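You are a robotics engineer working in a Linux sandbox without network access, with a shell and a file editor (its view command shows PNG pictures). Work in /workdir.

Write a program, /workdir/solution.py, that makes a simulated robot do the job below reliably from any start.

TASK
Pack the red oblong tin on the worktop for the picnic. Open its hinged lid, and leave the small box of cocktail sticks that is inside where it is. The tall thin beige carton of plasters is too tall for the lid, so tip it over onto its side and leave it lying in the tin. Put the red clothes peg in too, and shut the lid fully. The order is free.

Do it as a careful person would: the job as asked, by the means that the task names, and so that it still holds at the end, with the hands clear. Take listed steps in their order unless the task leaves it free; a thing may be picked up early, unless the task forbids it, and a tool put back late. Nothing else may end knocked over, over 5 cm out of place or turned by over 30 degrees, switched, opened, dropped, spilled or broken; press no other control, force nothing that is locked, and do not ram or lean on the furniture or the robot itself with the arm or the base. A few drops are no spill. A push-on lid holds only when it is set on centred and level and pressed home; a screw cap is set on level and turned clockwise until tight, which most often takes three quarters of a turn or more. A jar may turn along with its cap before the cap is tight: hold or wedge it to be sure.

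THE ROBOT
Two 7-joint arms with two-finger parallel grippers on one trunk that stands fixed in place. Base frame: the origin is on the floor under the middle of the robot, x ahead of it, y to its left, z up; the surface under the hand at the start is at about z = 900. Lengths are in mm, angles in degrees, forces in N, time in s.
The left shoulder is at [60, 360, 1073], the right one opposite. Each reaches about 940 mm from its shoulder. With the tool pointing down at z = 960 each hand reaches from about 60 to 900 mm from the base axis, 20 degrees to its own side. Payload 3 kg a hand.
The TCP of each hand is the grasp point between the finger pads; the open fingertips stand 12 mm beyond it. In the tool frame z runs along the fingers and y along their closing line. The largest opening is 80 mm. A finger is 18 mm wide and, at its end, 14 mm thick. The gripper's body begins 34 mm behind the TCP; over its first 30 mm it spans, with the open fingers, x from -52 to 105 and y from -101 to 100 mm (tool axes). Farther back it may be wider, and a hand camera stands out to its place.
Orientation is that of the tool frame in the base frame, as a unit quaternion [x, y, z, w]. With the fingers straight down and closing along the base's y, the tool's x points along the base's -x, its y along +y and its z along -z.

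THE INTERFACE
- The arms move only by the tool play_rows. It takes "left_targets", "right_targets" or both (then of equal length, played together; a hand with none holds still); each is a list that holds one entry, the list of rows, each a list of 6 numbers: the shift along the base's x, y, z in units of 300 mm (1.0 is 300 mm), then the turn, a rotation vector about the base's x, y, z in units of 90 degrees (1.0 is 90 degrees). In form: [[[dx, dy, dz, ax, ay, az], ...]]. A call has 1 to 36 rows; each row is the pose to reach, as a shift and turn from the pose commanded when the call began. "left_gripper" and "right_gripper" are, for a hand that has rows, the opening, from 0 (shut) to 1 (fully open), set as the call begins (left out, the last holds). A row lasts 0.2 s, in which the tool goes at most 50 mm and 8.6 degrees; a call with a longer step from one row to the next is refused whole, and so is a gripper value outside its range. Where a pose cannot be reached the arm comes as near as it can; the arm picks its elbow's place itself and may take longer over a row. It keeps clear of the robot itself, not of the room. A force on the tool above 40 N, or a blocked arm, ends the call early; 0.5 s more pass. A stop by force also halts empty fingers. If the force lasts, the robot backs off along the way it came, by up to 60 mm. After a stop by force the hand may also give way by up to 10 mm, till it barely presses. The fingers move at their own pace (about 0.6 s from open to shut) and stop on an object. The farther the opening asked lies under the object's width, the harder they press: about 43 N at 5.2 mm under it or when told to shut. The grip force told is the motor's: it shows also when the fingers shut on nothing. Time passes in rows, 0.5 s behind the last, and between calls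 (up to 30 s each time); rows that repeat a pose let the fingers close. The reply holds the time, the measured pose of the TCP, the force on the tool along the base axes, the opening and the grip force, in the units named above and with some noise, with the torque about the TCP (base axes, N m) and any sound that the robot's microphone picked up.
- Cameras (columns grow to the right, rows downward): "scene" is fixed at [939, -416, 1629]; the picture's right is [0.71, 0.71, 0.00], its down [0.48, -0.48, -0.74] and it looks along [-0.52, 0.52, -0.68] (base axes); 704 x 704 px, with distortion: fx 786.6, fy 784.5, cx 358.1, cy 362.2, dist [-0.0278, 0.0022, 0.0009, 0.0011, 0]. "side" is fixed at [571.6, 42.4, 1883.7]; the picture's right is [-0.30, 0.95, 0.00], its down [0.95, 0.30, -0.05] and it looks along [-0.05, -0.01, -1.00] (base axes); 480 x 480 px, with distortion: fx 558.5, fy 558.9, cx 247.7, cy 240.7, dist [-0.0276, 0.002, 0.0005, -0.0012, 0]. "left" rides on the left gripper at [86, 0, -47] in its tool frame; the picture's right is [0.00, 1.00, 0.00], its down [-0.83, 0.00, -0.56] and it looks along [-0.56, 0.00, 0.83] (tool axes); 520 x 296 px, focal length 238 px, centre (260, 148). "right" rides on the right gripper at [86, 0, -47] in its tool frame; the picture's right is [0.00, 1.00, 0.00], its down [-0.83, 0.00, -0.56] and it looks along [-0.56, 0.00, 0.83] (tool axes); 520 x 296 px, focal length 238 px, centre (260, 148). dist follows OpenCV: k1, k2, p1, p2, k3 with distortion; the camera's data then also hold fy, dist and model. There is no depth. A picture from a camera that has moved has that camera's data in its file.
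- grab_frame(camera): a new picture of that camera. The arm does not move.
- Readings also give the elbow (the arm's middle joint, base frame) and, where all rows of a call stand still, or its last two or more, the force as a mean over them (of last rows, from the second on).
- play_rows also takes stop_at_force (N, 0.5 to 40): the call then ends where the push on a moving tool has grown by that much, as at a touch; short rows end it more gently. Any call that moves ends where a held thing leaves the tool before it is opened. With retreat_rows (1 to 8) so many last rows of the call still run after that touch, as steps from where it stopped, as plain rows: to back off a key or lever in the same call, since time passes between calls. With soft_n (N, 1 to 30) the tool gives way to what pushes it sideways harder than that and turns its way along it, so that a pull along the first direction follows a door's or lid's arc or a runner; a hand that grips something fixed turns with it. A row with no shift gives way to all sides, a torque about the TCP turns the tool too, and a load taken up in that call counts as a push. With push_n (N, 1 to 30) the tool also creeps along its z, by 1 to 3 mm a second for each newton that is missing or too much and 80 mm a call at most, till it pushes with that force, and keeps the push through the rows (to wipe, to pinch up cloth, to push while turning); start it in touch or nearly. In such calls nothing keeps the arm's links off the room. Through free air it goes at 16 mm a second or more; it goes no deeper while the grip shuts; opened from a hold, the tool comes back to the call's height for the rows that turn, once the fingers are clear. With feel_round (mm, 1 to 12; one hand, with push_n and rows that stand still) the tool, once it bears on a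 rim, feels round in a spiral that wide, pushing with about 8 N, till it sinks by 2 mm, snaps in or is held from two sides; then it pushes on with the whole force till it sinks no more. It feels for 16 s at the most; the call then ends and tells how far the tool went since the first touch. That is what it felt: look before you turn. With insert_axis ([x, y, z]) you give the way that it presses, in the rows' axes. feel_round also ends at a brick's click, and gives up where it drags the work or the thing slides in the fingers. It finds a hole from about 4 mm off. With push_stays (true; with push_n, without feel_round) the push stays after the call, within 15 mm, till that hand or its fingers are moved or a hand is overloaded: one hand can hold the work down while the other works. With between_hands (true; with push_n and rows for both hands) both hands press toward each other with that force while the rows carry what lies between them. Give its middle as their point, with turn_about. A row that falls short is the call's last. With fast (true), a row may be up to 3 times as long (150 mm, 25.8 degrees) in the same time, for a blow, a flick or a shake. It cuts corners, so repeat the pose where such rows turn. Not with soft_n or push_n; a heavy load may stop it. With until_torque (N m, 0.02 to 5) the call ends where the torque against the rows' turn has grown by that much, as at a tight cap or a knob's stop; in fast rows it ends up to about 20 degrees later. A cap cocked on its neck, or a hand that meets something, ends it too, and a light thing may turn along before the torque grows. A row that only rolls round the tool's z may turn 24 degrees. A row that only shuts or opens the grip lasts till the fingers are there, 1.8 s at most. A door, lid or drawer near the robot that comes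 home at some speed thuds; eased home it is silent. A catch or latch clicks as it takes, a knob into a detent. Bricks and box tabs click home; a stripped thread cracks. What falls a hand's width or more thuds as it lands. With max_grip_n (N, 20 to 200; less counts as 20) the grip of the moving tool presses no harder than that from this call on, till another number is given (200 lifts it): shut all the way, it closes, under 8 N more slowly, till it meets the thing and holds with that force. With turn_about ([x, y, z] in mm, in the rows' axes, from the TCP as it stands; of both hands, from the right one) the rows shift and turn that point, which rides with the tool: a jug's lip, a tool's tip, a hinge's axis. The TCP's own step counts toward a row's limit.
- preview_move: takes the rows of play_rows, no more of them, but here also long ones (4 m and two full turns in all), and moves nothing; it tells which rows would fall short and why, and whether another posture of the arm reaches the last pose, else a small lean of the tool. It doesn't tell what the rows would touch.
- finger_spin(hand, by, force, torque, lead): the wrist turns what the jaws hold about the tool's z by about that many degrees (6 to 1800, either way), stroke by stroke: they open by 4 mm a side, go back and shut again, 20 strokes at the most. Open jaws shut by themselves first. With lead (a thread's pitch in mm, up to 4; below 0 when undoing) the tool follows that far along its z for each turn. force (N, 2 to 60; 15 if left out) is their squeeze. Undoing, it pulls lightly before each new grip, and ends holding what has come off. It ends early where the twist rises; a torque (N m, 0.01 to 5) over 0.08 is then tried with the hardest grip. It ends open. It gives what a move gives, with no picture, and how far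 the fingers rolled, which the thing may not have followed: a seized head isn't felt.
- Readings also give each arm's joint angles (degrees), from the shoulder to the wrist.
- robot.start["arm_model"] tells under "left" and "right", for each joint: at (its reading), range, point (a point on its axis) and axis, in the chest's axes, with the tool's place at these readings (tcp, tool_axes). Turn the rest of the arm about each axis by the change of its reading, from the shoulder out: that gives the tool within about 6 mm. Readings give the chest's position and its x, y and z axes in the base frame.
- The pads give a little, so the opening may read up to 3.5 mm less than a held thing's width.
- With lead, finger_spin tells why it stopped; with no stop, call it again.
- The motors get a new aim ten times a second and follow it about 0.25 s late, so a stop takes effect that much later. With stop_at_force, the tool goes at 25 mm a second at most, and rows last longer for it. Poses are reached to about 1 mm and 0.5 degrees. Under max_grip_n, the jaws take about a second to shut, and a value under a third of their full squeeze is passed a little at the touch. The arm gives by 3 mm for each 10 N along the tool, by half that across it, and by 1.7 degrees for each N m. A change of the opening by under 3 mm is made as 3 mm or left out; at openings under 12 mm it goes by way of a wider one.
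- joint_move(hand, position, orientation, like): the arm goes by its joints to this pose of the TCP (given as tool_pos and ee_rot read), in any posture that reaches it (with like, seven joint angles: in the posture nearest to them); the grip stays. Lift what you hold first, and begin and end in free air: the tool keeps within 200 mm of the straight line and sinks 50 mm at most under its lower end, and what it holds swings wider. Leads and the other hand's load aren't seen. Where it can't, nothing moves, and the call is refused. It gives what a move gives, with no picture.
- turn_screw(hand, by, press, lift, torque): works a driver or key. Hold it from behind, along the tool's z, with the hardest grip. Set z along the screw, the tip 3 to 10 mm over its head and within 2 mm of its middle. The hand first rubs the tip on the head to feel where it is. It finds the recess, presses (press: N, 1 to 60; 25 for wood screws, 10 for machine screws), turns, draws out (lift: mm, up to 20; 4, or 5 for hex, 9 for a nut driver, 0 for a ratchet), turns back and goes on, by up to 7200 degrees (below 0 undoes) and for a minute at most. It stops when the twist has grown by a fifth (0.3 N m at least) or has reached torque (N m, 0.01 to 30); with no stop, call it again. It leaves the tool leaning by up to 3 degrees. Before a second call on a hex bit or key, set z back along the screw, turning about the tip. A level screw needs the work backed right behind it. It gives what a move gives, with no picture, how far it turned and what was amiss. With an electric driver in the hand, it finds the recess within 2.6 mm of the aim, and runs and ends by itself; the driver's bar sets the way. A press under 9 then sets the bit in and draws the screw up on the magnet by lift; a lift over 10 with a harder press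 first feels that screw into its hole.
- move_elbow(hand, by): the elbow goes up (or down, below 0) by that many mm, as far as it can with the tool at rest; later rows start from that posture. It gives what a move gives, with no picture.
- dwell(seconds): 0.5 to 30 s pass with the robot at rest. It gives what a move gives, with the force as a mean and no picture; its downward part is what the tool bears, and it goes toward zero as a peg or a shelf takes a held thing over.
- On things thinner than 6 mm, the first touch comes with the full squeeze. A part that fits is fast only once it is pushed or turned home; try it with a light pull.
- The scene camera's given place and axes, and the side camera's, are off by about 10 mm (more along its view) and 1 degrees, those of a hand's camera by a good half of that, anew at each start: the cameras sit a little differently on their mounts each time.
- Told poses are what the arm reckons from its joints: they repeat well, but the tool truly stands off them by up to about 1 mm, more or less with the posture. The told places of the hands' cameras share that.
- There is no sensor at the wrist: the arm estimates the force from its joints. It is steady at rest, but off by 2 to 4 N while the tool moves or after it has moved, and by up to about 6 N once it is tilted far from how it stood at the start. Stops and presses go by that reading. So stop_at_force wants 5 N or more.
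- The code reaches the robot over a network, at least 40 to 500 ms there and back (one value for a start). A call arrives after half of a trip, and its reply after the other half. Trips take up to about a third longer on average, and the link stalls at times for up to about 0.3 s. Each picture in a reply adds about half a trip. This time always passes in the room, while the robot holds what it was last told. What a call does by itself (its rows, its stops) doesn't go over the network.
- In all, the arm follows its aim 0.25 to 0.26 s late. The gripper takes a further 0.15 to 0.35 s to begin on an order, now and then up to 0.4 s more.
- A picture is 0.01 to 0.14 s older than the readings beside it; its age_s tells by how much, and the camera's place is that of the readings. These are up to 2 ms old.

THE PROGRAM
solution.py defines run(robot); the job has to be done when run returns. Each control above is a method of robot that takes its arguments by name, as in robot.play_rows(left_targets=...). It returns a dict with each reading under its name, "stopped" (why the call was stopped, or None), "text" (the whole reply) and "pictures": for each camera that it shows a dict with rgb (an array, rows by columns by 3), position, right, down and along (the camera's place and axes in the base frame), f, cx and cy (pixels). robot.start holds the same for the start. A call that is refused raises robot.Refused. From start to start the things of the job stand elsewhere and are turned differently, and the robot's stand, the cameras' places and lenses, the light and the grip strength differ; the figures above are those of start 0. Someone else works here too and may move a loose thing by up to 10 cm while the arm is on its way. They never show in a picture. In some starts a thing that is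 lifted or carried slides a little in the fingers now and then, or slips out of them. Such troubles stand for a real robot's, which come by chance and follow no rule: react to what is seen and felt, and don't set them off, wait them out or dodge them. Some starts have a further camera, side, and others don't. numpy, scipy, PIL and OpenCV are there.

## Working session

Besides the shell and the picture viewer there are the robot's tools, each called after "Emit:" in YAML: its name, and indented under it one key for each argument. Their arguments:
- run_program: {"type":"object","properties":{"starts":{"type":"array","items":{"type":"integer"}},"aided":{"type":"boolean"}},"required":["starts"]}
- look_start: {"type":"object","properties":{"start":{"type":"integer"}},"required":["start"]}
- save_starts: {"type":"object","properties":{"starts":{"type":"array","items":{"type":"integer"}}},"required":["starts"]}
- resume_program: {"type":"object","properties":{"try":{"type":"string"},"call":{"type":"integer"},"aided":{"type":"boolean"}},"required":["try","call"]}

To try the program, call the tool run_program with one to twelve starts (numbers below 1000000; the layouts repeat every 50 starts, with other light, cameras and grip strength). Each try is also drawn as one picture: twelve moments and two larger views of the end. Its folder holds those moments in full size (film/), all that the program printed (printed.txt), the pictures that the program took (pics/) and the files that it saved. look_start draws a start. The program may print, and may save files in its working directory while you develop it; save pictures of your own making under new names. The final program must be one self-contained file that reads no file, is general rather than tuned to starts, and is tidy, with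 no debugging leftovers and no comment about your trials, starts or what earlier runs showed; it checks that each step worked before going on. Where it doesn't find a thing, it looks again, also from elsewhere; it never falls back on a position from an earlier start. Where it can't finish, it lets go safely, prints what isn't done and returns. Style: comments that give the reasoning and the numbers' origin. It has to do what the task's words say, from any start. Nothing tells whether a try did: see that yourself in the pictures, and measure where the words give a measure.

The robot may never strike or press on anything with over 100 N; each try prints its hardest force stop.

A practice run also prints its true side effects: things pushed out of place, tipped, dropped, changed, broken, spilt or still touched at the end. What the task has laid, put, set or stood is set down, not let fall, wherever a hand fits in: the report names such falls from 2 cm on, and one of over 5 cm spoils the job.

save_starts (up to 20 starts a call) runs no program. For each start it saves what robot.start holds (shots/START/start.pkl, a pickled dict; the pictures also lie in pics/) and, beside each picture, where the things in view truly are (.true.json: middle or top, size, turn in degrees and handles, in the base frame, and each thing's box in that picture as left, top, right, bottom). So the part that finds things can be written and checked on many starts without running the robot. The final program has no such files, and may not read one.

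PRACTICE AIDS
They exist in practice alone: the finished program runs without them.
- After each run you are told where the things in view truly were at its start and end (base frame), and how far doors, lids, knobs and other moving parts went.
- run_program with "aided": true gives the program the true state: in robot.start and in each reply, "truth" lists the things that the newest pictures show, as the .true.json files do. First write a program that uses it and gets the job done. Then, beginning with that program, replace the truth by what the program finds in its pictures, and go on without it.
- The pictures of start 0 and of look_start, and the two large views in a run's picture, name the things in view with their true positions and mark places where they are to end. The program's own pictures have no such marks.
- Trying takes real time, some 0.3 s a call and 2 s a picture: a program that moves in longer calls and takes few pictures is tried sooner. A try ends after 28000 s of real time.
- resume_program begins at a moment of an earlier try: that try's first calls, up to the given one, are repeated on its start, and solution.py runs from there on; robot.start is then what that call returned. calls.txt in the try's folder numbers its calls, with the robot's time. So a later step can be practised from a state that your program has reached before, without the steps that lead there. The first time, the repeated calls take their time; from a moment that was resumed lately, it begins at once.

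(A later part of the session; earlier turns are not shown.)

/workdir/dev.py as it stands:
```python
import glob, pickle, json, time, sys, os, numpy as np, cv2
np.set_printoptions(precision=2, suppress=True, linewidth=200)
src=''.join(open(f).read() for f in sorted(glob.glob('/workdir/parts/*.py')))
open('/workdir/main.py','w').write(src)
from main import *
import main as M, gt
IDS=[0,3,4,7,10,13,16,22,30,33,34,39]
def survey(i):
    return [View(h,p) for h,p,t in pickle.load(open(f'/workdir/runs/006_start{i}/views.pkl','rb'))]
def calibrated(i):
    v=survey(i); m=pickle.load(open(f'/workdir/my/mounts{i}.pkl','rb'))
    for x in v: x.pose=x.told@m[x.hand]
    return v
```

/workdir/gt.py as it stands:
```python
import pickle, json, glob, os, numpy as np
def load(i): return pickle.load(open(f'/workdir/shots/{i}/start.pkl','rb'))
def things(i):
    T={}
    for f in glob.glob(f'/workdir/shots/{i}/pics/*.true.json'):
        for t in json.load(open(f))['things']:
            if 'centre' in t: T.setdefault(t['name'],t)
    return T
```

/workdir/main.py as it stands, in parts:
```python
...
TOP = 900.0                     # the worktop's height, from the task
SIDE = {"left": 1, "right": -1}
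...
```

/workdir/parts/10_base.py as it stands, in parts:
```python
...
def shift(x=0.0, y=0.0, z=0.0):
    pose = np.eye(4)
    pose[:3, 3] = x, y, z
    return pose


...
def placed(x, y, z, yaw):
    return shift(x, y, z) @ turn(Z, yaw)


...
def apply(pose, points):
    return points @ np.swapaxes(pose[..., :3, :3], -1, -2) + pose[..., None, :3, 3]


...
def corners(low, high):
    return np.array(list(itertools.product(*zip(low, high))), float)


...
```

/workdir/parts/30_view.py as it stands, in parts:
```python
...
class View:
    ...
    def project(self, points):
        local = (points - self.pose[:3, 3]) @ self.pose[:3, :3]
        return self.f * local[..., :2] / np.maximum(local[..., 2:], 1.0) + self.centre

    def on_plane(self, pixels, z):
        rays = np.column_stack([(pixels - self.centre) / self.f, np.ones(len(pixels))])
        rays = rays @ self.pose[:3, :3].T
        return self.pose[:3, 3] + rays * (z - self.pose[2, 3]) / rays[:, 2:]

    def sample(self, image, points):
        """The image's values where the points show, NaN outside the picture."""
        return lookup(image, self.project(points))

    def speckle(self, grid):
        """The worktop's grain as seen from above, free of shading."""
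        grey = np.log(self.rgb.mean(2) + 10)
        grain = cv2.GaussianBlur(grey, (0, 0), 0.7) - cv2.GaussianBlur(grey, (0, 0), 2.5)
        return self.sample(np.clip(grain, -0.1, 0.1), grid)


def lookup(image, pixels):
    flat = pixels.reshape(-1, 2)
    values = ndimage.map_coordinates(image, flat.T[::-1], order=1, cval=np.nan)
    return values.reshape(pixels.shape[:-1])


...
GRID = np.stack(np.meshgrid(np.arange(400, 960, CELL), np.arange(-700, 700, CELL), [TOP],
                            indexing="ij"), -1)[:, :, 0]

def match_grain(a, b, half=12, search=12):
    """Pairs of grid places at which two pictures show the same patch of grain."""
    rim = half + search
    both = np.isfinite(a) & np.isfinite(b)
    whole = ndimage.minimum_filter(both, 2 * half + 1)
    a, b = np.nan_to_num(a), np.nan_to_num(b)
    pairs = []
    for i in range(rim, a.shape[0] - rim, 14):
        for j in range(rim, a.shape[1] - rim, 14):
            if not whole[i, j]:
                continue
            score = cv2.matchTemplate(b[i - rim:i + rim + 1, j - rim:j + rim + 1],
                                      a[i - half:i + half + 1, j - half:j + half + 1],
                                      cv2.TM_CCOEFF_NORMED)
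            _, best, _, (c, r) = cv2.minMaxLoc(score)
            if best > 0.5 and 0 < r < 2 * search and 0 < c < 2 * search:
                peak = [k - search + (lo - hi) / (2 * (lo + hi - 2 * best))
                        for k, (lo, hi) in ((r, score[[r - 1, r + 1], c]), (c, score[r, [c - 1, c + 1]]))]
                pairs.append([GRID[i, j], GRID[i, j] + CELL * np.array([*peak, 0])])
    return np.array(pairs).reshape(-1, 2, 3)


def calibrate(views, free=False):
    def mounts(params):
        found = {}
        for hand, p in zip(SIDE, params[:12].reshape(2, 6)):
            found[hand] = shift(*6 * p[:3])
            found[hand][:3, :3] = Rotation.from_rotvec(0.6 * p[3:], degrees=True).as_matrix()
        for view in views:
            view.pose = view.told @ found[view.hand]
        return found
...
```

View /workdir/start0/pics/000_scene.png

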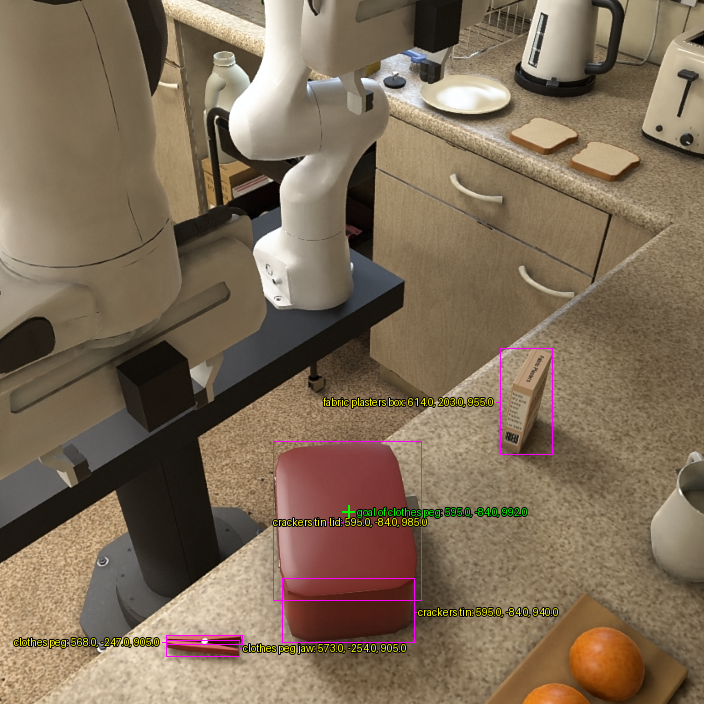

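```bash
cd /workdir && cat x4.py tile.py && ls runs/006_start0 runs/006_start0/pics runs/005_start5/pics my && cat summ.py && python3 -c "
import gt
for k,v in gt.things(0).items(): print(k,v)
"
```

```text
def d2(a): return np.array([np.cos(np.radians(a)),np.sin(np.radians(a)),0])
def lean(d,t): return -Z*np.cos(np.radians(t))+d*np.sin(np.radians(t))
def run(robot):
    b=H(robot); out=[]
    def go(h,p,R):
        b.cmd[h]=b.meas(h); b.move(h,p,R,step=45,ang=8,hold=1); b.show(h); print('   ',b.last[h+'_joint angles'])
    go('right',[430,-450,1270],frame(-Z,d2(180)))
    for h,s in (('left',1),('right',-1)):
        for p,t,c in (((590,120,1200),0,-125),((560,380,1200),0,180),((640,170,1200),0,90),((650,220,1170),30,0)):
            go(h,np.array(p)*[1,s,1],frame(lean(d2(s*c),t),d2(s*c)))
            r=robot.grab_frame(camera=h); out.append((h,r['pictures'][h],r.get('truth')))
        if s==1:
            go(h,[520,s*400,1230],frame(-Z,d2(s*90)))
    pickle.dump(out,open('views.pkl','wb'))
import sys, cv2, numpy as np, os
out=sys.argv[1]; cols=int(sys.argv[2]); sc=float(sys.argv[3]); fs=sys.argv[4:]
ims=[]
for f in fs:
    crop=None
    if ':' in f: f,c=f.split(':'); crop=[int(x) for x in c.split(',')]
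    im=cv2.imread(f)
    if crop: im=im[crop[1]:crop[3],crop[0]:crop[2]]
    im=cv2.resize(im,None,fx=sc,fy=sc,interpolation=cv2.INTER_CUBIC if sc>1 else cv2.INTER_AREA)
    cv2.putText(im,'/'.join(f.split('/')[-3::2])[-34:],(3,12),0,0.4,(0,255,255),1)
    ims.append(im)
H=max(i.shape[0] for i in ims); W=max(i.shape[1] for i in ims)
ims=[cv2.copyMakeBorder(i,0,H-i.shape[0],0,W-i.shape[1],0) for i in ims]
while len(ims)%cols: ims.append(ims[0]*0)
cv2.imwrite(out,np.vstack([np.hstack(ims[i:i+cols]) for i in range(0,len(ims),cols)]))
my:
a.png
b.png
m1.png
m2.png
m3.png
mounts0.pkl
mounts10.pkl
mounts13.pkl
mounts16.pkl
mounts22.pkl
mounts3.pkl
mounts30.pkl
mounts33.pkl
mounts34.pkl
mounts39.pkl
mounts4.pkl
mounts7.pkl

runs/005_start5/pics:
000_left.json
000_left.png
000_right.json
000_right.png
000_scene.json
000_scene.png
000_side.json
000_side.png
005_scene.json
005_scene.png
007_left.json
007_left.png
010_left.json
010_left.png
014_left.json
014_left.png
017_left.json
017_left.png
022_scene.json
022_scene.png
027_left.json
027_left.png
030_left.json
030_left.png
034_scene.json
034_scene.png
037_scene.json
037_scene.png
040_left.json
040_left.png
043_left.json
043_left.png
046_left.json
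046_left.png
052_left.json
052_left.png
056_left.json
056_left.png
060_left.json
060_left.png
065_right.json
065_right.png
067_right.json
067_right.png
070_right.json
070_right.png
073_right.json
073_right.png
077_right.json
077_right.png
079_right.json
079_right.png
082_right.json
082_right.png

runs/006_start0:
calls.txt
film
film.png
pics
printed.txt
solution.py
views.pkl

runs/006_start0/pics:
000_left.json
000_left.png
000_right.json
000_right.png
000_scene.json
000_scene.png
000_side.json
000_side.png
003_left.json
003_left.png
006_left.json
006_left.png
008_left.json
008_left.png
011_left.json
011_left.png
015_right.json
015_right.png
017_right.json
017_right.png
020_right.json
020_right.png
022_right.json
022_right.png
import pickle, json, glob, os, sys
for i in sorted(int(x) for x in os.listdir('shots')):
    s=pickle.load(open(f'shots/{i}/start.pkl','rb'))
    T={}
    for f in glob.glob(f'shots/{i}/pics/*.true.json'):
        for t in json.load(open(f))['things']:
            T.setdefault(t['name'],t)
    print(i,list(s['pictures']),s['left_tool_pos'],s['right_tool_pos'],s['chest position'], s['pictures']['scene']['position'])
    for n,t in T.items():
        if any(k in n for k in ['tin','plaster','peg','stick']):
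            print('    ',n,{k:v for k,v in t.items() if k not in('name','box','moves','now')})
    print('     others',[(n,t['centre']) for n,t in T.items() if not any(k in n for k in ['tin','plaster','peg','stick'])])
crackers tin lid {'name': 'crackers tin lid', 'centre': [595.0, -84.0, 985.0], 'handles': [[639.0, -27.0, 984.0]], 'moves': 'turns', 'axis': [0.79, -0.62, 0.0], 'pivot': [555.0, -135.0, 982.0], 'now': -0.0, 'shut_open': [0.0, 105.0], 'box': [109, 204, 235, 323]}
fabric plasters box {'name': 'fabric plasters box', 'centre': [614.0, 203.0, 955.0], 'size': [70.0, 25.0, 110.0], 'yaw': -73.0, 'tilt': 0, 'foot_top_z': [900.0, 1010.0], 'box': [312, 316, 365, 338]}
clothes peg {'name': 'clothes peg', 'centre': [568.0, -247.0, 905.0], 'size': [72.0, 8.0, 11.0], 'yaw': 43.0, 'tilt': 0, 'foot_top_z': [900.0, 911.0], 'box': [84, 204, 107, 240]}
crackers tin {'name': 'crackers tin', 'centre': [595.0, -84.0, 940.0], 'size': [180.0, 130.0, 80.0], 'yaw': 142.0, 'tilt': 0, 'foot_top_z': [900.0, 980.0], 'box': [175, 257, 236, 312]}
clothes peg jaw {'name': 'clothes peg jaw', 'centre': [573.0, -254.0, 905.0], 'moves': 'turns', 'axis': [0.0, 0.0, 1.0], 'pivot': [572.0, -249.0, 900.0], 'now': -0.0, 'shut_open': [0.0, 17.0], 'box': [82, 205, 99, 243]}
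egg {'name': 'egg', 'centre': [824.0, -348.0, 931.0], 'size': [43.0, 43.0, 56.0], 'yaw': 0.0, 'tilt': 0, 'foot_top_z': [903.0, 959.0], 'box': [-1, 335, 5, 354]}
juice glass {'name': 'juice glass', 'centre': [840.0, -220.0, 945.0], 'size': [70.0, 67.0, 90.0], 'yaw': 0.0, 'tilt': 0, 'foot_top_z': [900.0, 990.0], 'box': [22, 358, 79, 408]}
```

```bash
cd /workdir && python3 tile.py my/a.png 3 1 runs/006_start0/pics/0{03,06,08,11}_left.png runs/006_start0/pics/0{15,17,20,22}_right.png runs/006_start30/pics/0{03,11}_left.png runs/006_start30/pics/0{20,22}_right.png
```

```text
(no output)
```

View /workdir/my/a.png

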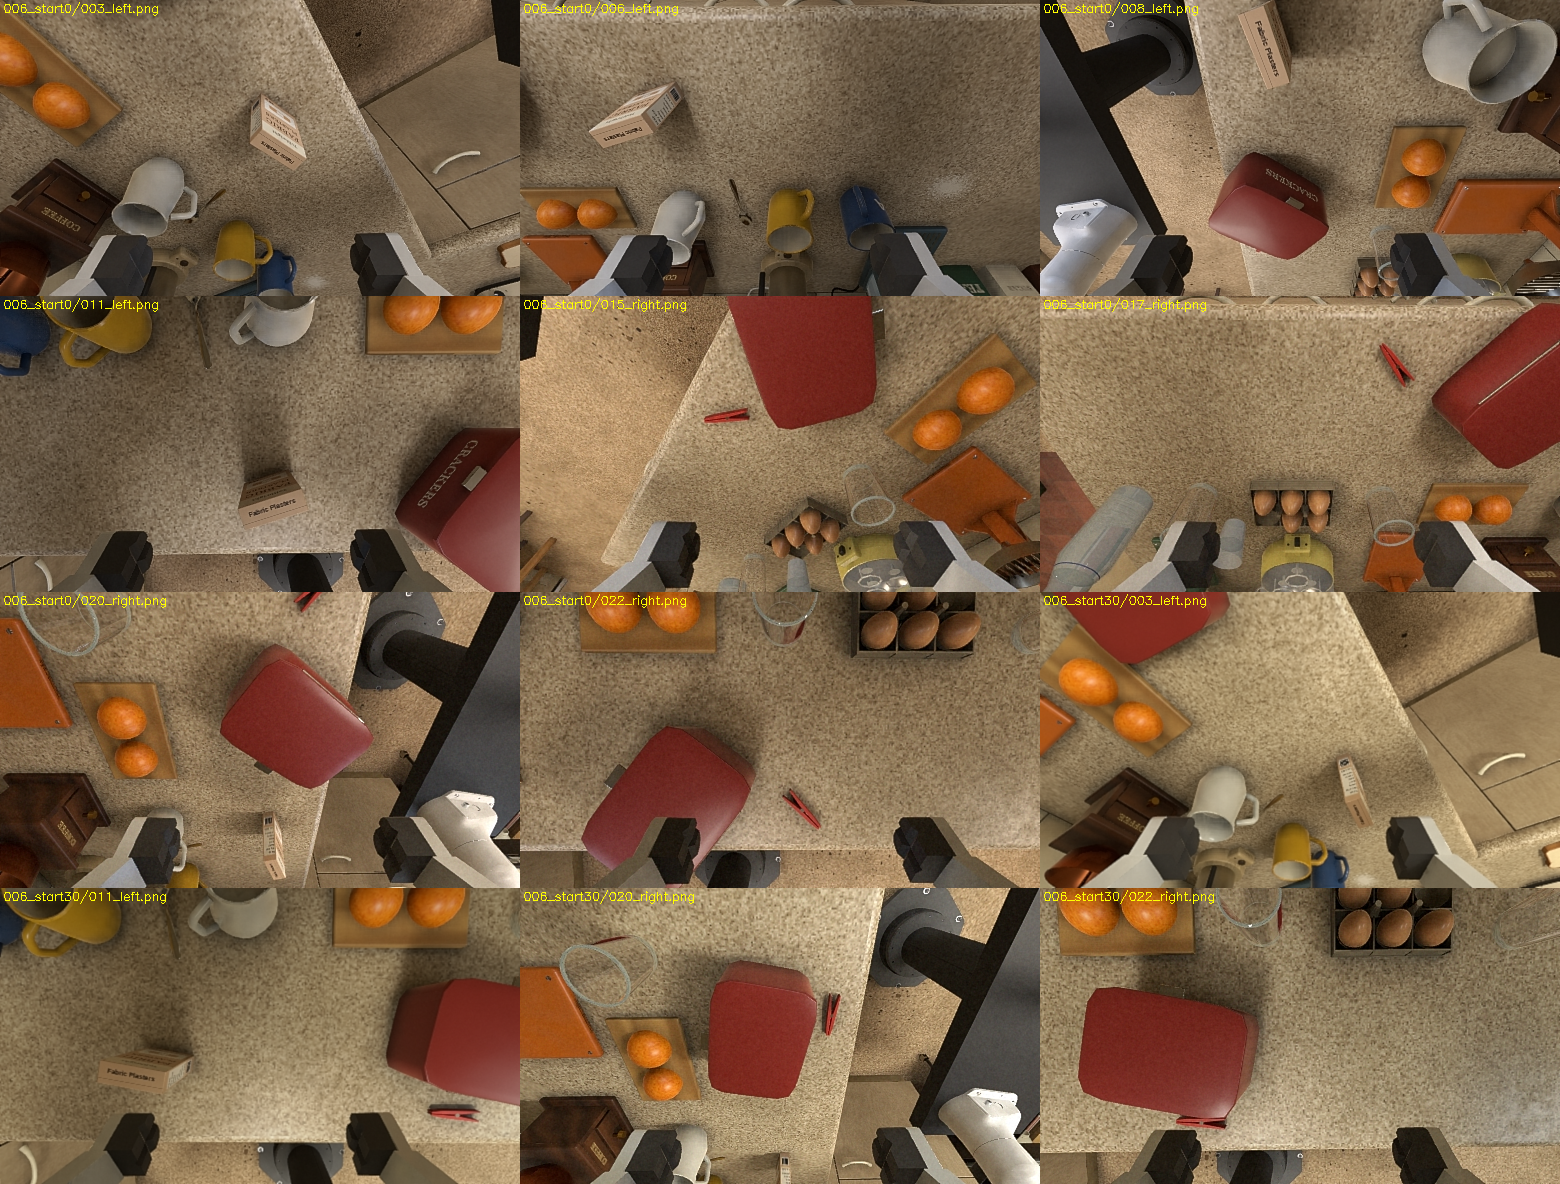

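```bash
cd /workdir && python3 - <<'E'
import re
s=open('parts/30_view.py').read()
i=s.index('def calibrate')
s=s[:i]+'''def calibrate(views):
    """Each hand camera's true pose relative to its told one.

    The mounts are off by some 10 mm and 1 degree, but the hands' own poses are
    good to 1 mm. So the right mounts are those with which all pictures put each
    patch of the worktop's grain at one place."""
    def mount(params):
        found = {}
        for hand, p in zip(SIDE, params.reshape(2, 6)):     # in units of the usual error
            found[hand] = shift(*6 * p[:3])
            found[hand][:3, :3] = Rotation.from_rotvec(0.6 * p[3:], degrees=True).as_matrix()
        for view in views:
            view.pose = view.told @ found[view.hand]
        return found

    def misfit(params):
        mount(params)
        apart = [(a.on_plane(pa, TOP) - b.on_plane(pb, TOP))[:, :2].ravel() for a, b, pa, pb in matches]
        return np.concatenate(apart + [0.3 * params])

    params = np.zeros(12)
    for search, outlier_mm in ((14, 3.0), (3, 0.7)):
        matches = []
        for (a, grain_a), (b, grain_b) in itertools.combinations([(v, v.grain()) for v in views], 2):
            pairs = match_grain(grain_a, grain_b, search)
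            matches.append((a, b, a.project(pairs[:, 0]), b.project(pairs[:, 1])))
        params = least_squares(misfit, params, loss="cauchy", f_scale=outlier_mm).x
    return mount(params)


'''
s=s.replace('def speckle(self, grid):','def grain(self):').replace('''        grain = cv2.GaussianBlur(grey, (0, 0), 0.7) - cv2.GaussianBlur(grey, (0, 0), 2.5)
        return self.sample(np.clip(grain, -0.1, 0.1), grid)''','''        return self.sample(np.clip(blur(grey, 0.7) - blur(grey, 2.5), -0.1, 0.1), GRID)''')
s=s.replace('def lookup(','''def blur(image, sigma):
    return cv2.GaussianBlur(image, (0, 0), sigma)


def lookup(''').replace('def match_grain(a, b, half=12, search=12):','def match_grain(a, b, search, half=12):')
open('parts/30_view.py','w').write(s)
E
cat > t3.py <<'E'
from dev import *
def hullmask(v,pts):
    m=np.zeros(v.rgb.shape[:2],np.uint8); p=v.project(pts)
    cv2.fillConvexPoly(m,cv2.convexHull(np.round(p).astype(np.int32)),1); return m
for i in IDS:
    T=gt.things(i); c=T['fabric plasters box']; P=placed(*c['centre'],c['yaw'])
    t=T['crackers tin']; PT=placed(*t['centre'],t['yaw'])
    out=[]
    for k,v in enumerate(calibrated(i)):
        L=np.log(blur(v.rgb,1.5)+4); u=L[...,0]-L[...,1]; w=L[...,1]-L[...,2]
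        top=cv2.erode(hullmask(v,apply(P,corners((-35,-12,55),(35,12,55)))),np.ones((5,5)))>0
        al=hullmask(v,apply(P,corners((-35,-12,-55),(35,12,55))))
        ring=(cv2.dilate(al,np.ones((41,41)))>0)&~(cv2.dilate(al,np.ones((9,9)))>0)
        al=cv2.erode(al,np.ones((5,5)))>0
        if top.sum()<100 or k not in(0,1,3): continue
        f=lambda m:'u%5.2f±%.2f v%5.2f±%.2f L%.1f'%(np.median(u[m]),1.5*np.median(abs(u[m]-np.median(u[m]))),np.median(w[m]),1.5*np.median(abs(w[m]-np.median(w[m]))),np.median(L[...,1][m]))
        if k==1 or k==3: print(i,k,'top',f(top),'| side',f(al&~top),'| ring',f(ring))
E
python3 t3.py
```

```text
0 1 top u 0.20±0.00 v 0.24±0.01 L4.9 | side u 0.13±0.06 v 0.15±0.04 L4.9 | ring u 0.15±0.01 v 0.24±0.02 L4.7
0 3 top u 0.19±0.01 v 0.21±0.01 L4.9 | side u 0.27±0.06 v 0.39±0.06 L4.1 | ring u 0.12±0.02 v 0.18±0.05 L4.9
3 1 top u 0.22±0.01 v 0.27±0.01 L5.0 | side u 0.16±0.06 v 0.20±0.11 L5.0 | ring u 0.15±0.02 v 0.26±0.03 L4.9
3 3 top u 0.27±0.01 v 0.33±0.01 L4.6 | side u 0.23±0.02 v 0.30±0.02 L4.8 | ring u 0.18±0.02 v 0.28±0.03 L4.7
4 1 top u 0.30±0.01 v 0.41±0.01 L4.7 | side u 0.22±0.07 v 0.31±0.06 L4.9 | ring u 0.22±0.01 v 0.37±0.02 L4.6
4 3 top u 0.29±0.01 v 0.39±0.01 L4.8 | side u 0.28±0.07 v 0.46±0.12 L4.5 | ring u 0.22±0.01 v 0.36±0.02 L4.8
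7 1 top u 0.18±0.00 v 0.27±0.01 L5.2 | side u 0.16±0.06 v 0.32±0.09 L4.9 | ring u 0.11±0.01 v 0.27±0.02 L5.1
7 3 top u 0.22±0.01 v 0.36±0.02 L4.8 | side u 0.17±0.01 v 0.33±0.01 L4.9 | ring u 0.13±0.03 v 0.29±0.05 L4.9
10 1 top u 0.19±0.00 v 0.31±0.01 L5.1 | side u 0.16±0.07 v 0.28±0.07 L5.1 | ring u 0.14±0.01 v 0.31±0.02 L4.9
10 3 top u 0.18±0.01 v 0.30±0.02 L5.0 | side u 0.20±0.04 v 0.37±0.06 L4.6 | ring u 0.14±0.05 v 0.31±0.06 L4.9
13 1 top u 0.23±0.01 v 0.34±0.01 L4.9 | side u 0.12±0.05 v 0.19±0.05 L5.1 | ring u 0.17±0.02 v 0.32±0.02 L4.8
13 3 top u 0.24±0.05 v 0.35±0.03 L4.6 | side u 0.19±0.05 v 0.34±0.09 L4.8 | ring u 0.18±0.03 v 0.32±0.06 L4.6
16 1 top u 0.19±0.01 v 0.27±0.01 L5.1 | side u 0.13±0.07 v 0.21±0.05 L5.2 | ring u 0.17±0.06 v 0.31±0.08 L4.7
16 3 top u 0.19±0.01 v 0.28±0.02 L4.9 | side u 0.13±0.05 v 0.22±0.04 L4.7 | ring u 0.15±0.04 v 0.28±0.04 L4.6
22 1 top u 0.22±0.00 v 0.29±0.01 L4.9 | side u 0.15±0.06 v 0.20±0.07 L4.9 | ring u 0.21±0.09 v 0.29±0.04 L4.2
22 3 top u 0.21±0.00 v 0.26±0.01 L5.0 | side u 0.26±0.05 v 0.40±0.07 L4.2 | ring u 0.16±0.05 v 0.24±0.08 L4.8
30 1 top u 0.21±0.01 v 0.34±0.02 L5.0 | side u 0.15±0.07 v 0.27±0.06 L5.1 | ring u 0.14±0.02 v 0.31±0.03 L4.9
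30 3 top u 0.24±0.01 v 0.38±0.01 L4.7 | side u 0.23±0.04 v 0.43±0.08 L4.5 | ring u 0.17±0.03 v 0.34±0.05 L4.6
33 1 top u 0.25±0.02 v 0.36±0.03 L4.8 | side u 0.19±0.07 v 0.27±0.07 L5.1 | ring u 0.19±0.03 v 0.32±0.03 L4.7
33 3 top u 0.27±0.01 v 0.38±0.01 L4.7 | side u 0.15±0.05 v 0.22±0.04 L5.0 | ring u 0.20±0.02 v 0.33±0.03 L4.6
34 1 top u 0.12±0.01 v 0.22±0.01 L5.2 | side u 0.09±0.05 v 0.20±0.04 L5.0 | ring u 0.05±0.01 v 0.21±0.02 L5.1
34 3 top u 0.11±0.03 v 0.24±0.02 L4.1 | side u 0.14±0.07 v 0.34±0.08 L4.7 | ring u 0.08±0.04 v 0.26±0.04 L4.8
39 1 top u 0.23±0.01 v 0.34±0.02 L4.7 | side u 0.14±0.06 v 0.24±0.06 L4.9 | ring u 0.15±0.02 v 0.31±0.03 L4.7
39 3 top u 0.23±0.00 v 0.35±0.01 L4.7 | side u 0.21±0.06 v 0.39±0.07 L4.4 | ring u 0.15±0.01 v 0.30±0.02 L4.6
```

```bash
cd /workdir && cat > t3.py <<'E'
from dev import *
rows=[]
for i,k in ((0,1),(3,0),(16,3),(22,1),(30,0),(34,3)):
    v=calibrated(i)[k]
    L=np.log(blur(v.rgb,1.2)+4); u=L[...,0]-L[...,1]; w=L[...,1]-L[...,2]
    pts=GRID[75:175:3,150:550:3].reshape(-1,3)
    us,ws=v.sample(u,pts),v.sample(w,pts)
    u0,w0=np.nanmedian(us),np.nanmedian(ws)
    p=(u-u0)-0.45*(w-w0)
    g=lambda a:np.repeat(np.clip(128+a,0,255)[...,None],3,2)
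    rows.append(np.hstack([v.rgb[...,::-1],g(p*1500),g((w-w0)*600)]))
cv2.imwrite('my/a.png',np.vstack(rows))
E
python3 t3.py
```

```text
[ WARN:0@0.392] global loadsave.cpp:1063 imwrite_ Unsupported depth image for selected encoder is fallbacked to CV_8U.
```

View /workdir/my/a.png

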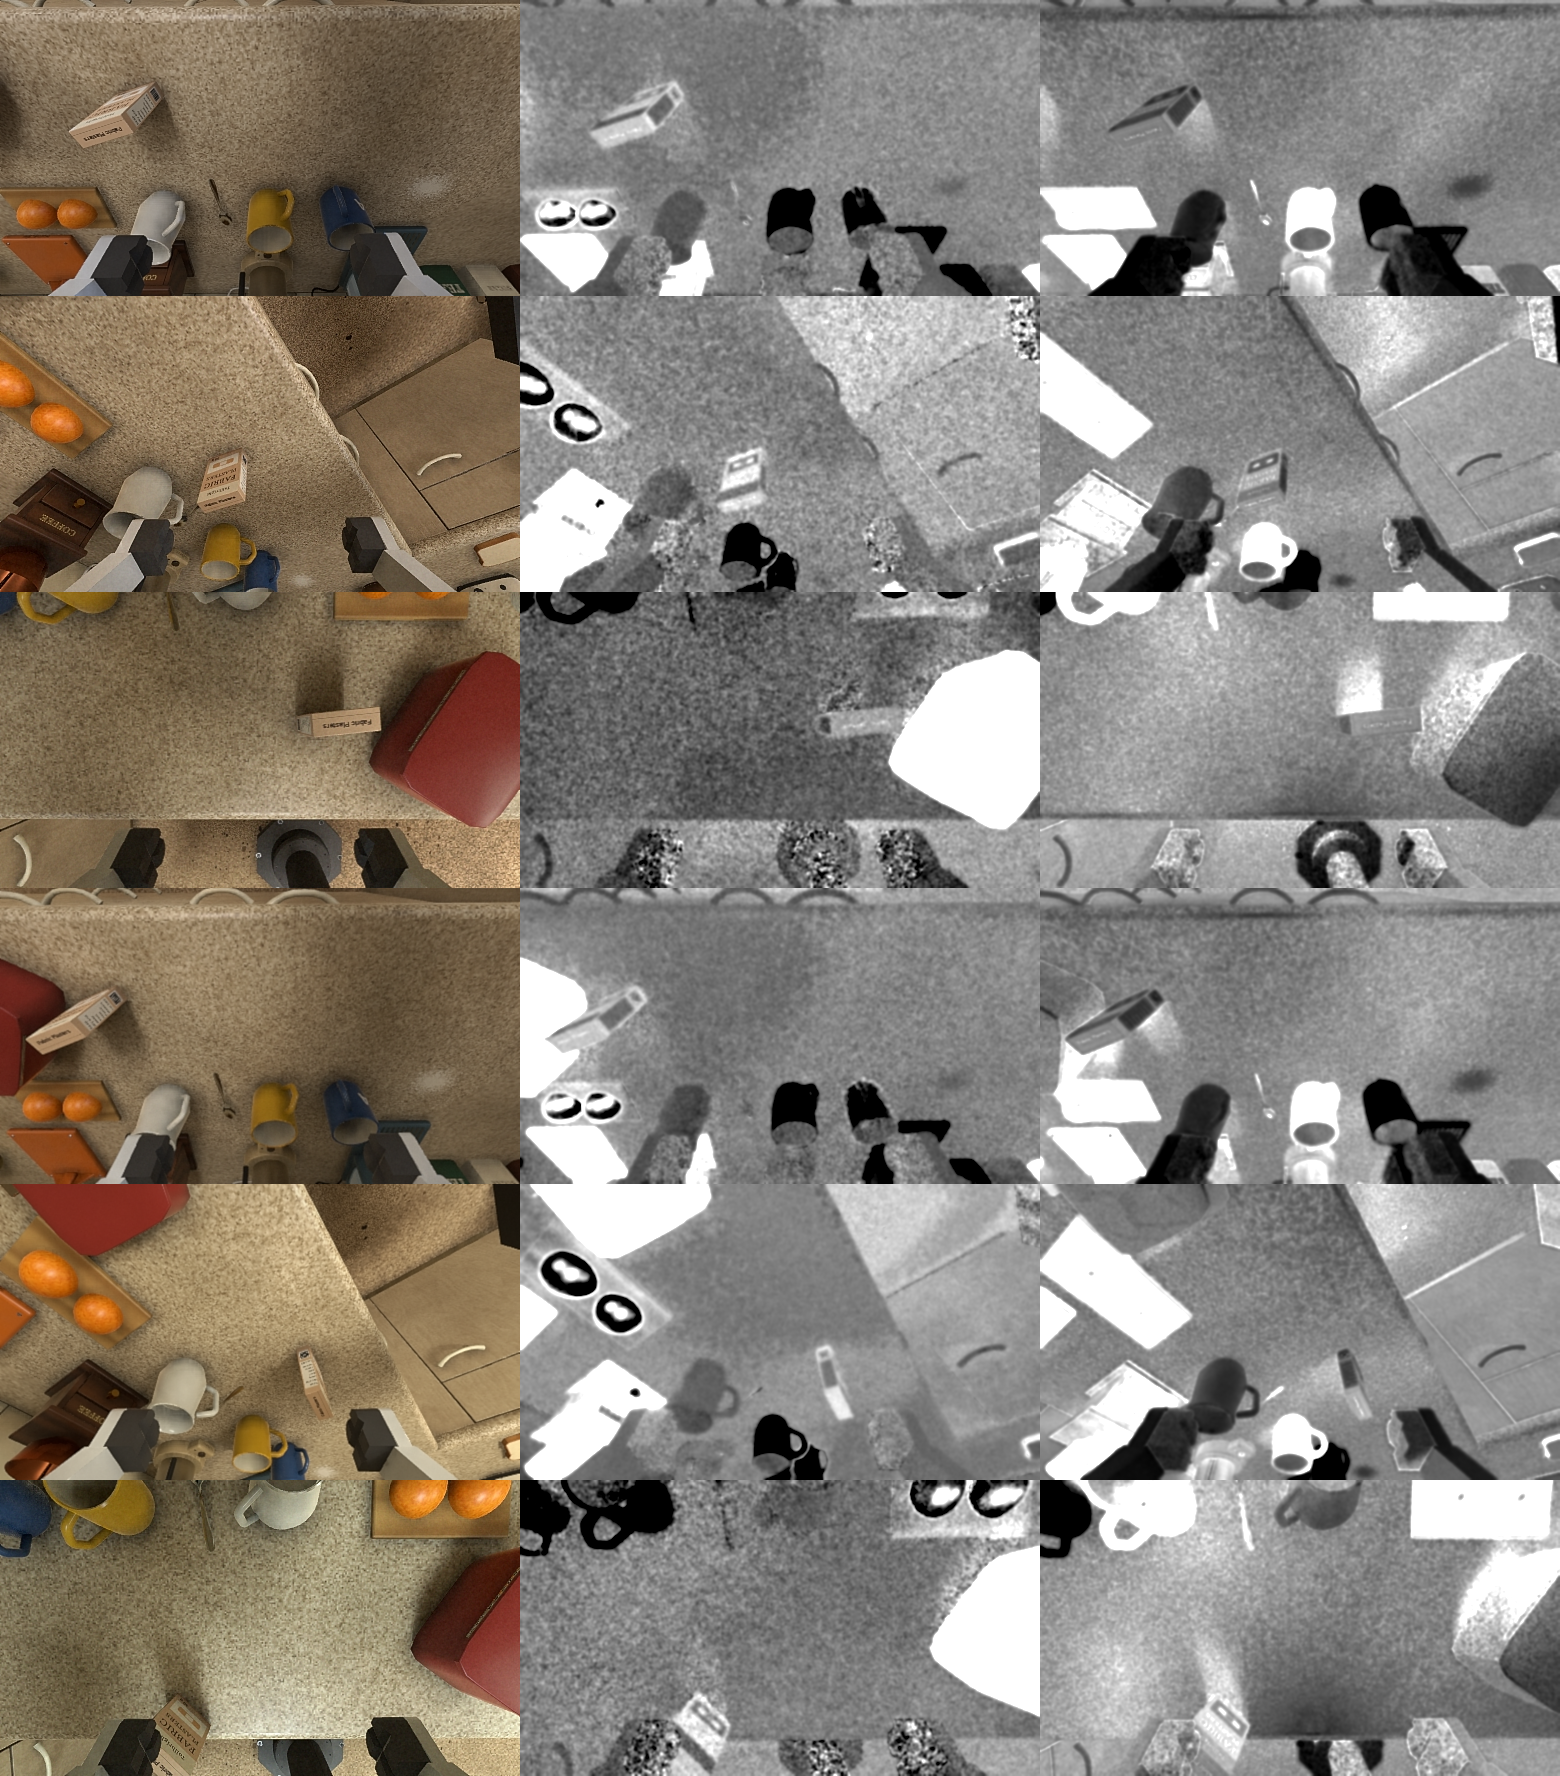

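```bash
cd /workdir && python3 tile.py my/a.png 3 1 runs/005_start5/pics/0{07,10,14,17,27,30,40,43,46,52,56,60}_left.png runs/005_start5/pics/0{65,67,70,73,77,82}_right.png
```

```text
(no output)
```

View /workdir/my/a.png

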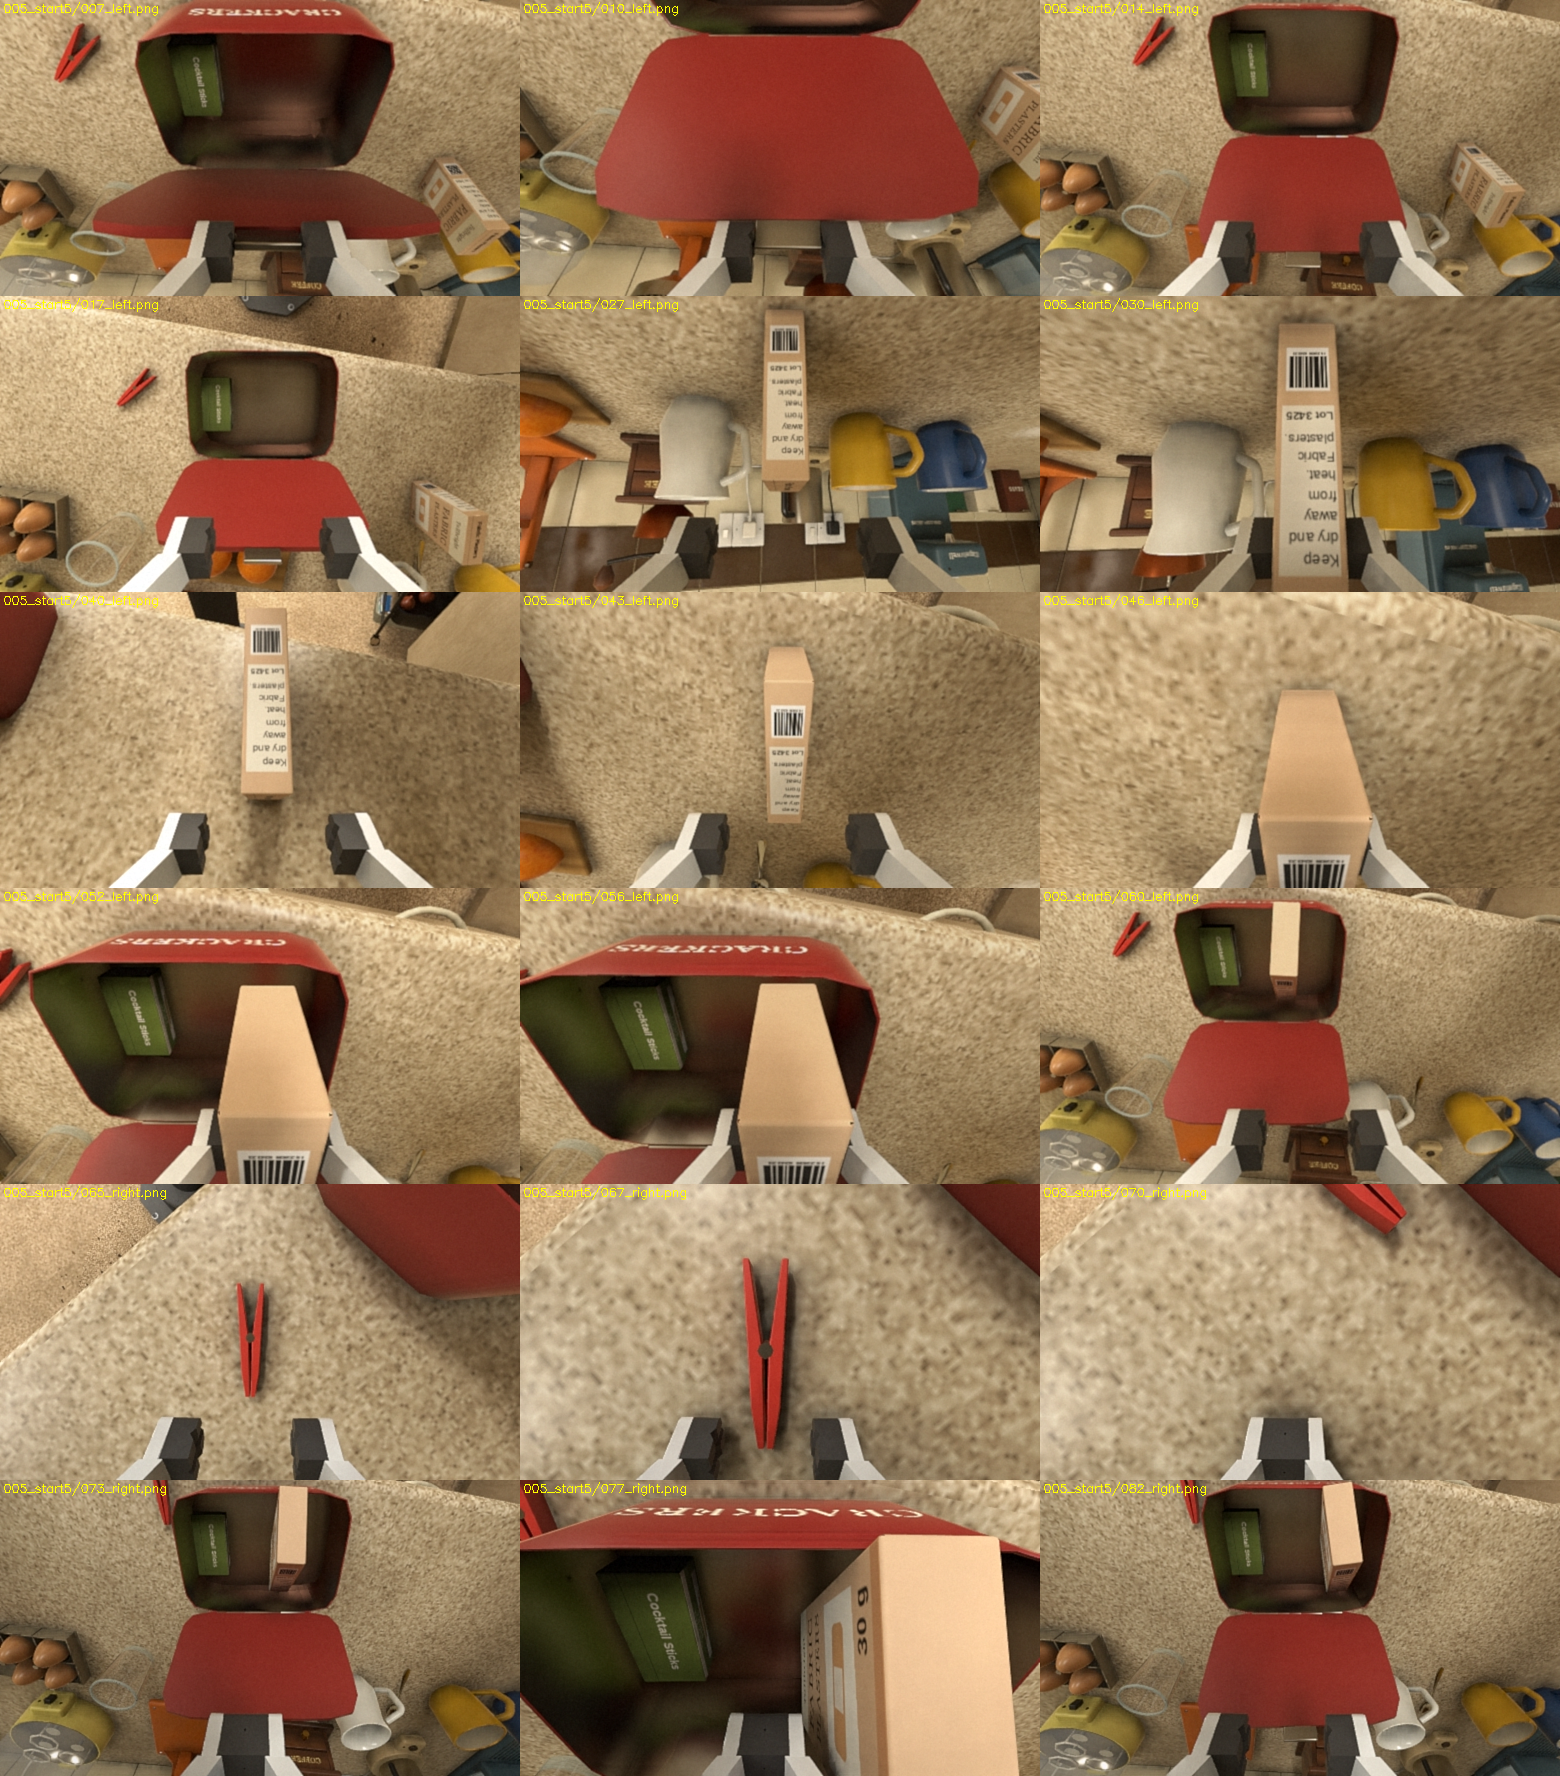

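```bash
cd /workdir && cat runs/005_start5/solution.py | sed -n '40,200p'; cut -c1-230 runs/005_start5/printed.txt | sed -n '14,60p'
```

```text
def lean(d,t): return -Z*np.cos(np.radians(t))+d*np.sin(np.radians(t))
def run(robot):
    b=H(robot)
    L=truth(robot.start,'crackers tin lid'); T=truth(robot.start,'crackers tin')
    K=truth(robot.start,'fabric plasters box'); P=truth(robot.start,'clothes peg'); J=truth(robot.start,'clothes peg jaw')
    c=np.array(T['centre']); f=np.array(L['handles'][0])-np.array(L['pivot']); f[2]=0; f=unit(f); a=np.cross(Z,f)
    piv=np.array(L['pivot'])
    h='left'
    def st(tag,cam='scene'):
        b.show(h,tag); r=robot.grab_frame(camera=cam)
        for n in ('crackers tin lid','crackers tin','fabric plasters box','clothes peg','cocktail sticks box'):
            t=truth(r,n)
            if t: print('      ',n,t['centre'],t.get('yaw'),t.get('tilt'),t.get('now'),t.get('size') if 'stick' in n else '')
    def pose(ang,tilt):
        Rl=rot(a,-ang)
        g=piv+Rl@(f*141+Z*2)
        R=frame(lean(-f,tilt),f)
        return g-R[:,2]*6,R
    p,R=pose(0,10)
    b.move(h,p+Z*60,R,grip=45); b.move(h,p,R,step=15)
    b.path(h,[(p,R)]*3,grip=26); st('pinch')
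    b.path(h,[pose(x,10) for x in np.linspace(0,52,18)[1:]]); st('52',h)
    b.path(h,[pose(x,10) for x in np.linspace(52,105,18)[1:]]); st('105',h)
    b.path(h,[b.cmd[h]]*3,grip=45)
    b.move(h,b.cmd[h][0]+Z*50)
    b.move(h,c+f*-10+Z*230,frame(-Z,f)); st('above',h)
    b.move(h,c+f*-60+Z*260,frame(lean(f,30),f)); st('above',h)
    # palm on rim
    b.move(h,c+Z*230,frame(-Z,f))
    b.move(h,c+Z*25,frame(-Z,f),grip=30); b.move(h,c-Z*5,step=2,stop_at_force=6); st('palm')
    b.move(h,c+Z*230,frame(-Z,f))
    # carton
    k=np.array(K['centre']); u=d2(K['yaw'])
    g=k+Z*40-u*20; R=frame(lean(u,40),-u)
    b.move(h,g-R[:,2]*60+Z*100,R,grip=60); b.move(h,g-R[:,2]*60,R); st('pre',h); b.move(h,g,R,step=15)
    b.path(h,[(g,R)]*6,grip=0,max_grip_n=20); st('held',h)
    b.move(h,g+Z*40); 
    R2=rot(np.cross(Z,u),90)@R; g2=np.array([640,330,900+55.])
    b.move(h,g2+Z*50,R2); st('tipped')
    b.move(h,g2+Z*6); b.move(h,g2-Z*6,step=1.5,stop_at_force=5); st('down')
    b.path(h,[b.cmd[h]]*4,grip=50); b.move(h,b.cmd[h][0]-R2[:,2]*60,step=15); st('let go',h)
    k=g2-u*40; g=k+Z*3; R=frame(-Z,-u)
    b.move(h,g+Z*80,R); st('pre2',h); b.move(h,g,step=15); b.path(h,[(g,R)]*6,grip=0); st('held',h)
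    b.move(h,g+Z*110); b.move(h,g+Z*240)
    t=np.array([c[0],c[1],962])-a*45; R=frame(-Z,f)
    b.move(h,t+Z*240,R); b.move(h,t+Z*95); st('over',h); b.move(h,t+Z*8,step=10,stop_at_force=6);  b.move(h,t-Z*6,step=1.5,stop_at_force=5); st('in',h)
    b.path(h,[b.cmd[h]]*4,grip=35); b.move(h,t+Z*230,step=20); st('packed',h)
    b.move(h,[450,400,1250])
    h='right'
    pc=(np.array(P['centre'])+J['centre'])/2; u=d2(P['yaw'])
    R=frame(lean(u,31),u); g=np.array([pc[0],pc[1],917.])-u*31-u*5
    b.move(h,g+Z*250,R,grip=35); b.move(h,g+Z*60); st('pre peg',h); b.move(h,g,step=5,stop_at_force=6); st('at peg',h)
    b.path(h,[b.cmd[h]]*6,grip=0,max_grip_n=20); st('held',h)
    b.move(h,g+Z*280)
    t=np.array([c[0],c[1],950])+a*5-f*5; R=frame(-Z,f)
    b.move(h,t+Z*240,R); st('over',h); b.move(h,t+Z*12); b.move(h,t-Z*0,step=1.5,stop_at_force=5); st('in',h)
    b.path(h,[b.cmd[h]]*4,grip=30); st('open',h); b.move(h,t+Z*230,step=20); st('packed',h)
       crackers tin [595.0, 24.0, 940.0] -81.0 0 None 
       fabric plasters box [711.0, 309.0, 955.0] 14.0 0 None 
       clothes peg [600.0, -167.0, 905.0] 140.0 0 None 
above t 18.7 p [ 599.8   25.5 1169.3] err [-0.1  1.  -0.7] 0.4 F [1.1, -0.4, 2.0] T [0.0, 0.13, 0.01] w 45.0 0.0 None
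       crackers tin lid [677.0, 37.0, 1045.0] None None 103.7 
       crackers tin [595.0, 24.0, 940.0] -81.0 0 None 
       fabric plasters box [711.0, 309.0, 955.0] 14.0 0 None 
       clothes peg [600.0, -167.0, 905.0] 140.0 0 None 
       cocktail sticks box [605.0, -39.0, 916.0] 9.0 0 None [75.0, 40.0, 25.0]
above t 20.3 p [ 633.1   30.6 1189. ] err [-16.2  -1.6 -11. ] 9.1 F [0.4, -1.3, -0.7] T [0.16, 0.02, -0.01] w 45.0 0.1 None
       crackers tin lid [677.0, 37.0, 1045.0] None None 103.7 
       crackers tin [595.0, 24.0, 940.0] -81.0 0 None 
       fabric plasters box [711.0, 309.0, 955.0] 14.0 0 None 
       clothes peg [600.0, -167.0, 905.0] 140.0 0 None 
       cocktail sticks box [605.0, -39.0, 916.0] 9.0 0 None [75.0, 40.0, 25.0]
palm t 25.7 p [573.9  21.6 948.4] err [0. 0. 0.] 0.0 F [0.6, -0.5, 3.2] T [0.0, 0.07, 0.05] w 29.9 0.1 stopped in row 6 (left hand): the force on the tool changed by as much as was asked; the commanded pose now lies on the row's l
       crackers tin lid [677.0, 37.0, 1045.0] None None 103.7 
       crackers tin [595.0, 24.0, 940.0] -81.0 0 None 
       fabric plasters box [711.0, 309.0, 955.0] 14.0 0 None 
       clothes peg [600.0, -167.0, 905.0] 140.0 0 None 
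       cocktail sticks box [605.0, -39.0, 916.0] 9.0 0 None [75.0, 40.0, 25.0]
pre t 31.2 p [ 653.9  295.1 1040.8] err [-0.3  0.3 -0.2] 0.1 F [0.7, -1.5, 2.8] T [-0.04, 0.14, 0.02] w 59.8 0.1 None
       crackers tin lid [677.0, 37.0, 1045.0] None None 103.7 
       crackers tin [595.0, 24.0, 940.0] -81.0 0 None 
       fabric plasters box [711.0, 309.0, 955.0] 14.0 0 None 
       clothes peg [600.0, -167.0, 905.0] 140.0 0 None 
       cocktail sticks box [605.0, -39.0, 916.0] 9.0 0 None [75.0, 40.0, 25.0]
held t 35.3 p [691.1 304.7 994.8] err [-0.5  0.5 -0.2] 0.1 F [2.1, -0.8, 2.5] T [0.08, 0.25, -0.06] w 24.2 21.0 None
       crackers tin lid [677.0, 37.0, 1045.0] None None 103.7 
       crackers tin [595.0, 24.0, 940.0] -81.0 0 None 
       fabric plasters box [711.0, 309.0, 955.0] 14.0 0 None 
       clothes peg [600.0, -167.0, 905.0] 140.0 0 None 
       cocktail sticks box [605.0, -39.0, 916.0] 9.0 0 None [75.0, 40.0, 25.0]
tipped t 39.3 p [ 639.   329.7 1005.4] err [-1.  -0.3  0.4] 0.5 F [1.3, 1.3, 1.2] T [0.03, -0.14, 0.09] w 24.2 21.0 None
       crackers tin lid [677.0, 37.0, 1045.0] None None 103.7 
       crackers tin [595.0, 24.0, 940.0] -81.0 0 None 
       fabric plasters box [601.0, 320.0, 984.0] -18.0 90 None 
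       clothes peg [600.0, -167.0, 905.0] 140.0 0 None 
       cocktail sticks box [605.0, -39.0, 916.0] 9.0 0 None [75.0, 40.0, 25.0]
down t 42.2 p [639.8 330.3 956. ] err [0. 0. 0.] 0.0 F [-0.8, 2.6, 1.4] T [-0.12, -0.06, 0.21] w 24.2 21.0 stopped in row 6 (left hand): the force on the tool changed by as much as was asked; the commanded pose now lies on the row
       crackers tin lid [677.0, 37.0, 1045.0] None None 103.7 
       crackers tin [595.0, 24.0, 940.0] -81.0 0 None 
       fabric plasters box [601.0, 321.0, 935.0] 131.0 90 None 
       clothes peg [600.0, -167.0, 905.0] 140.0 0 None 
       cocktail sticks box [605.0, -39.0, 916.0] 9.0 0 None [75.0, 40.0, 25.0]
let go t 45.7 p [675.4 338.9 986.7] err [-9.  -2.5 -7.9] 0.3 F [0.6, 2.1, 0.4] T [-0.05, -0.09, 0.29] w 50.2 0.1 None
       crackers tin lid [677.0, 37.0, 1045.0] None None 103.7 
```

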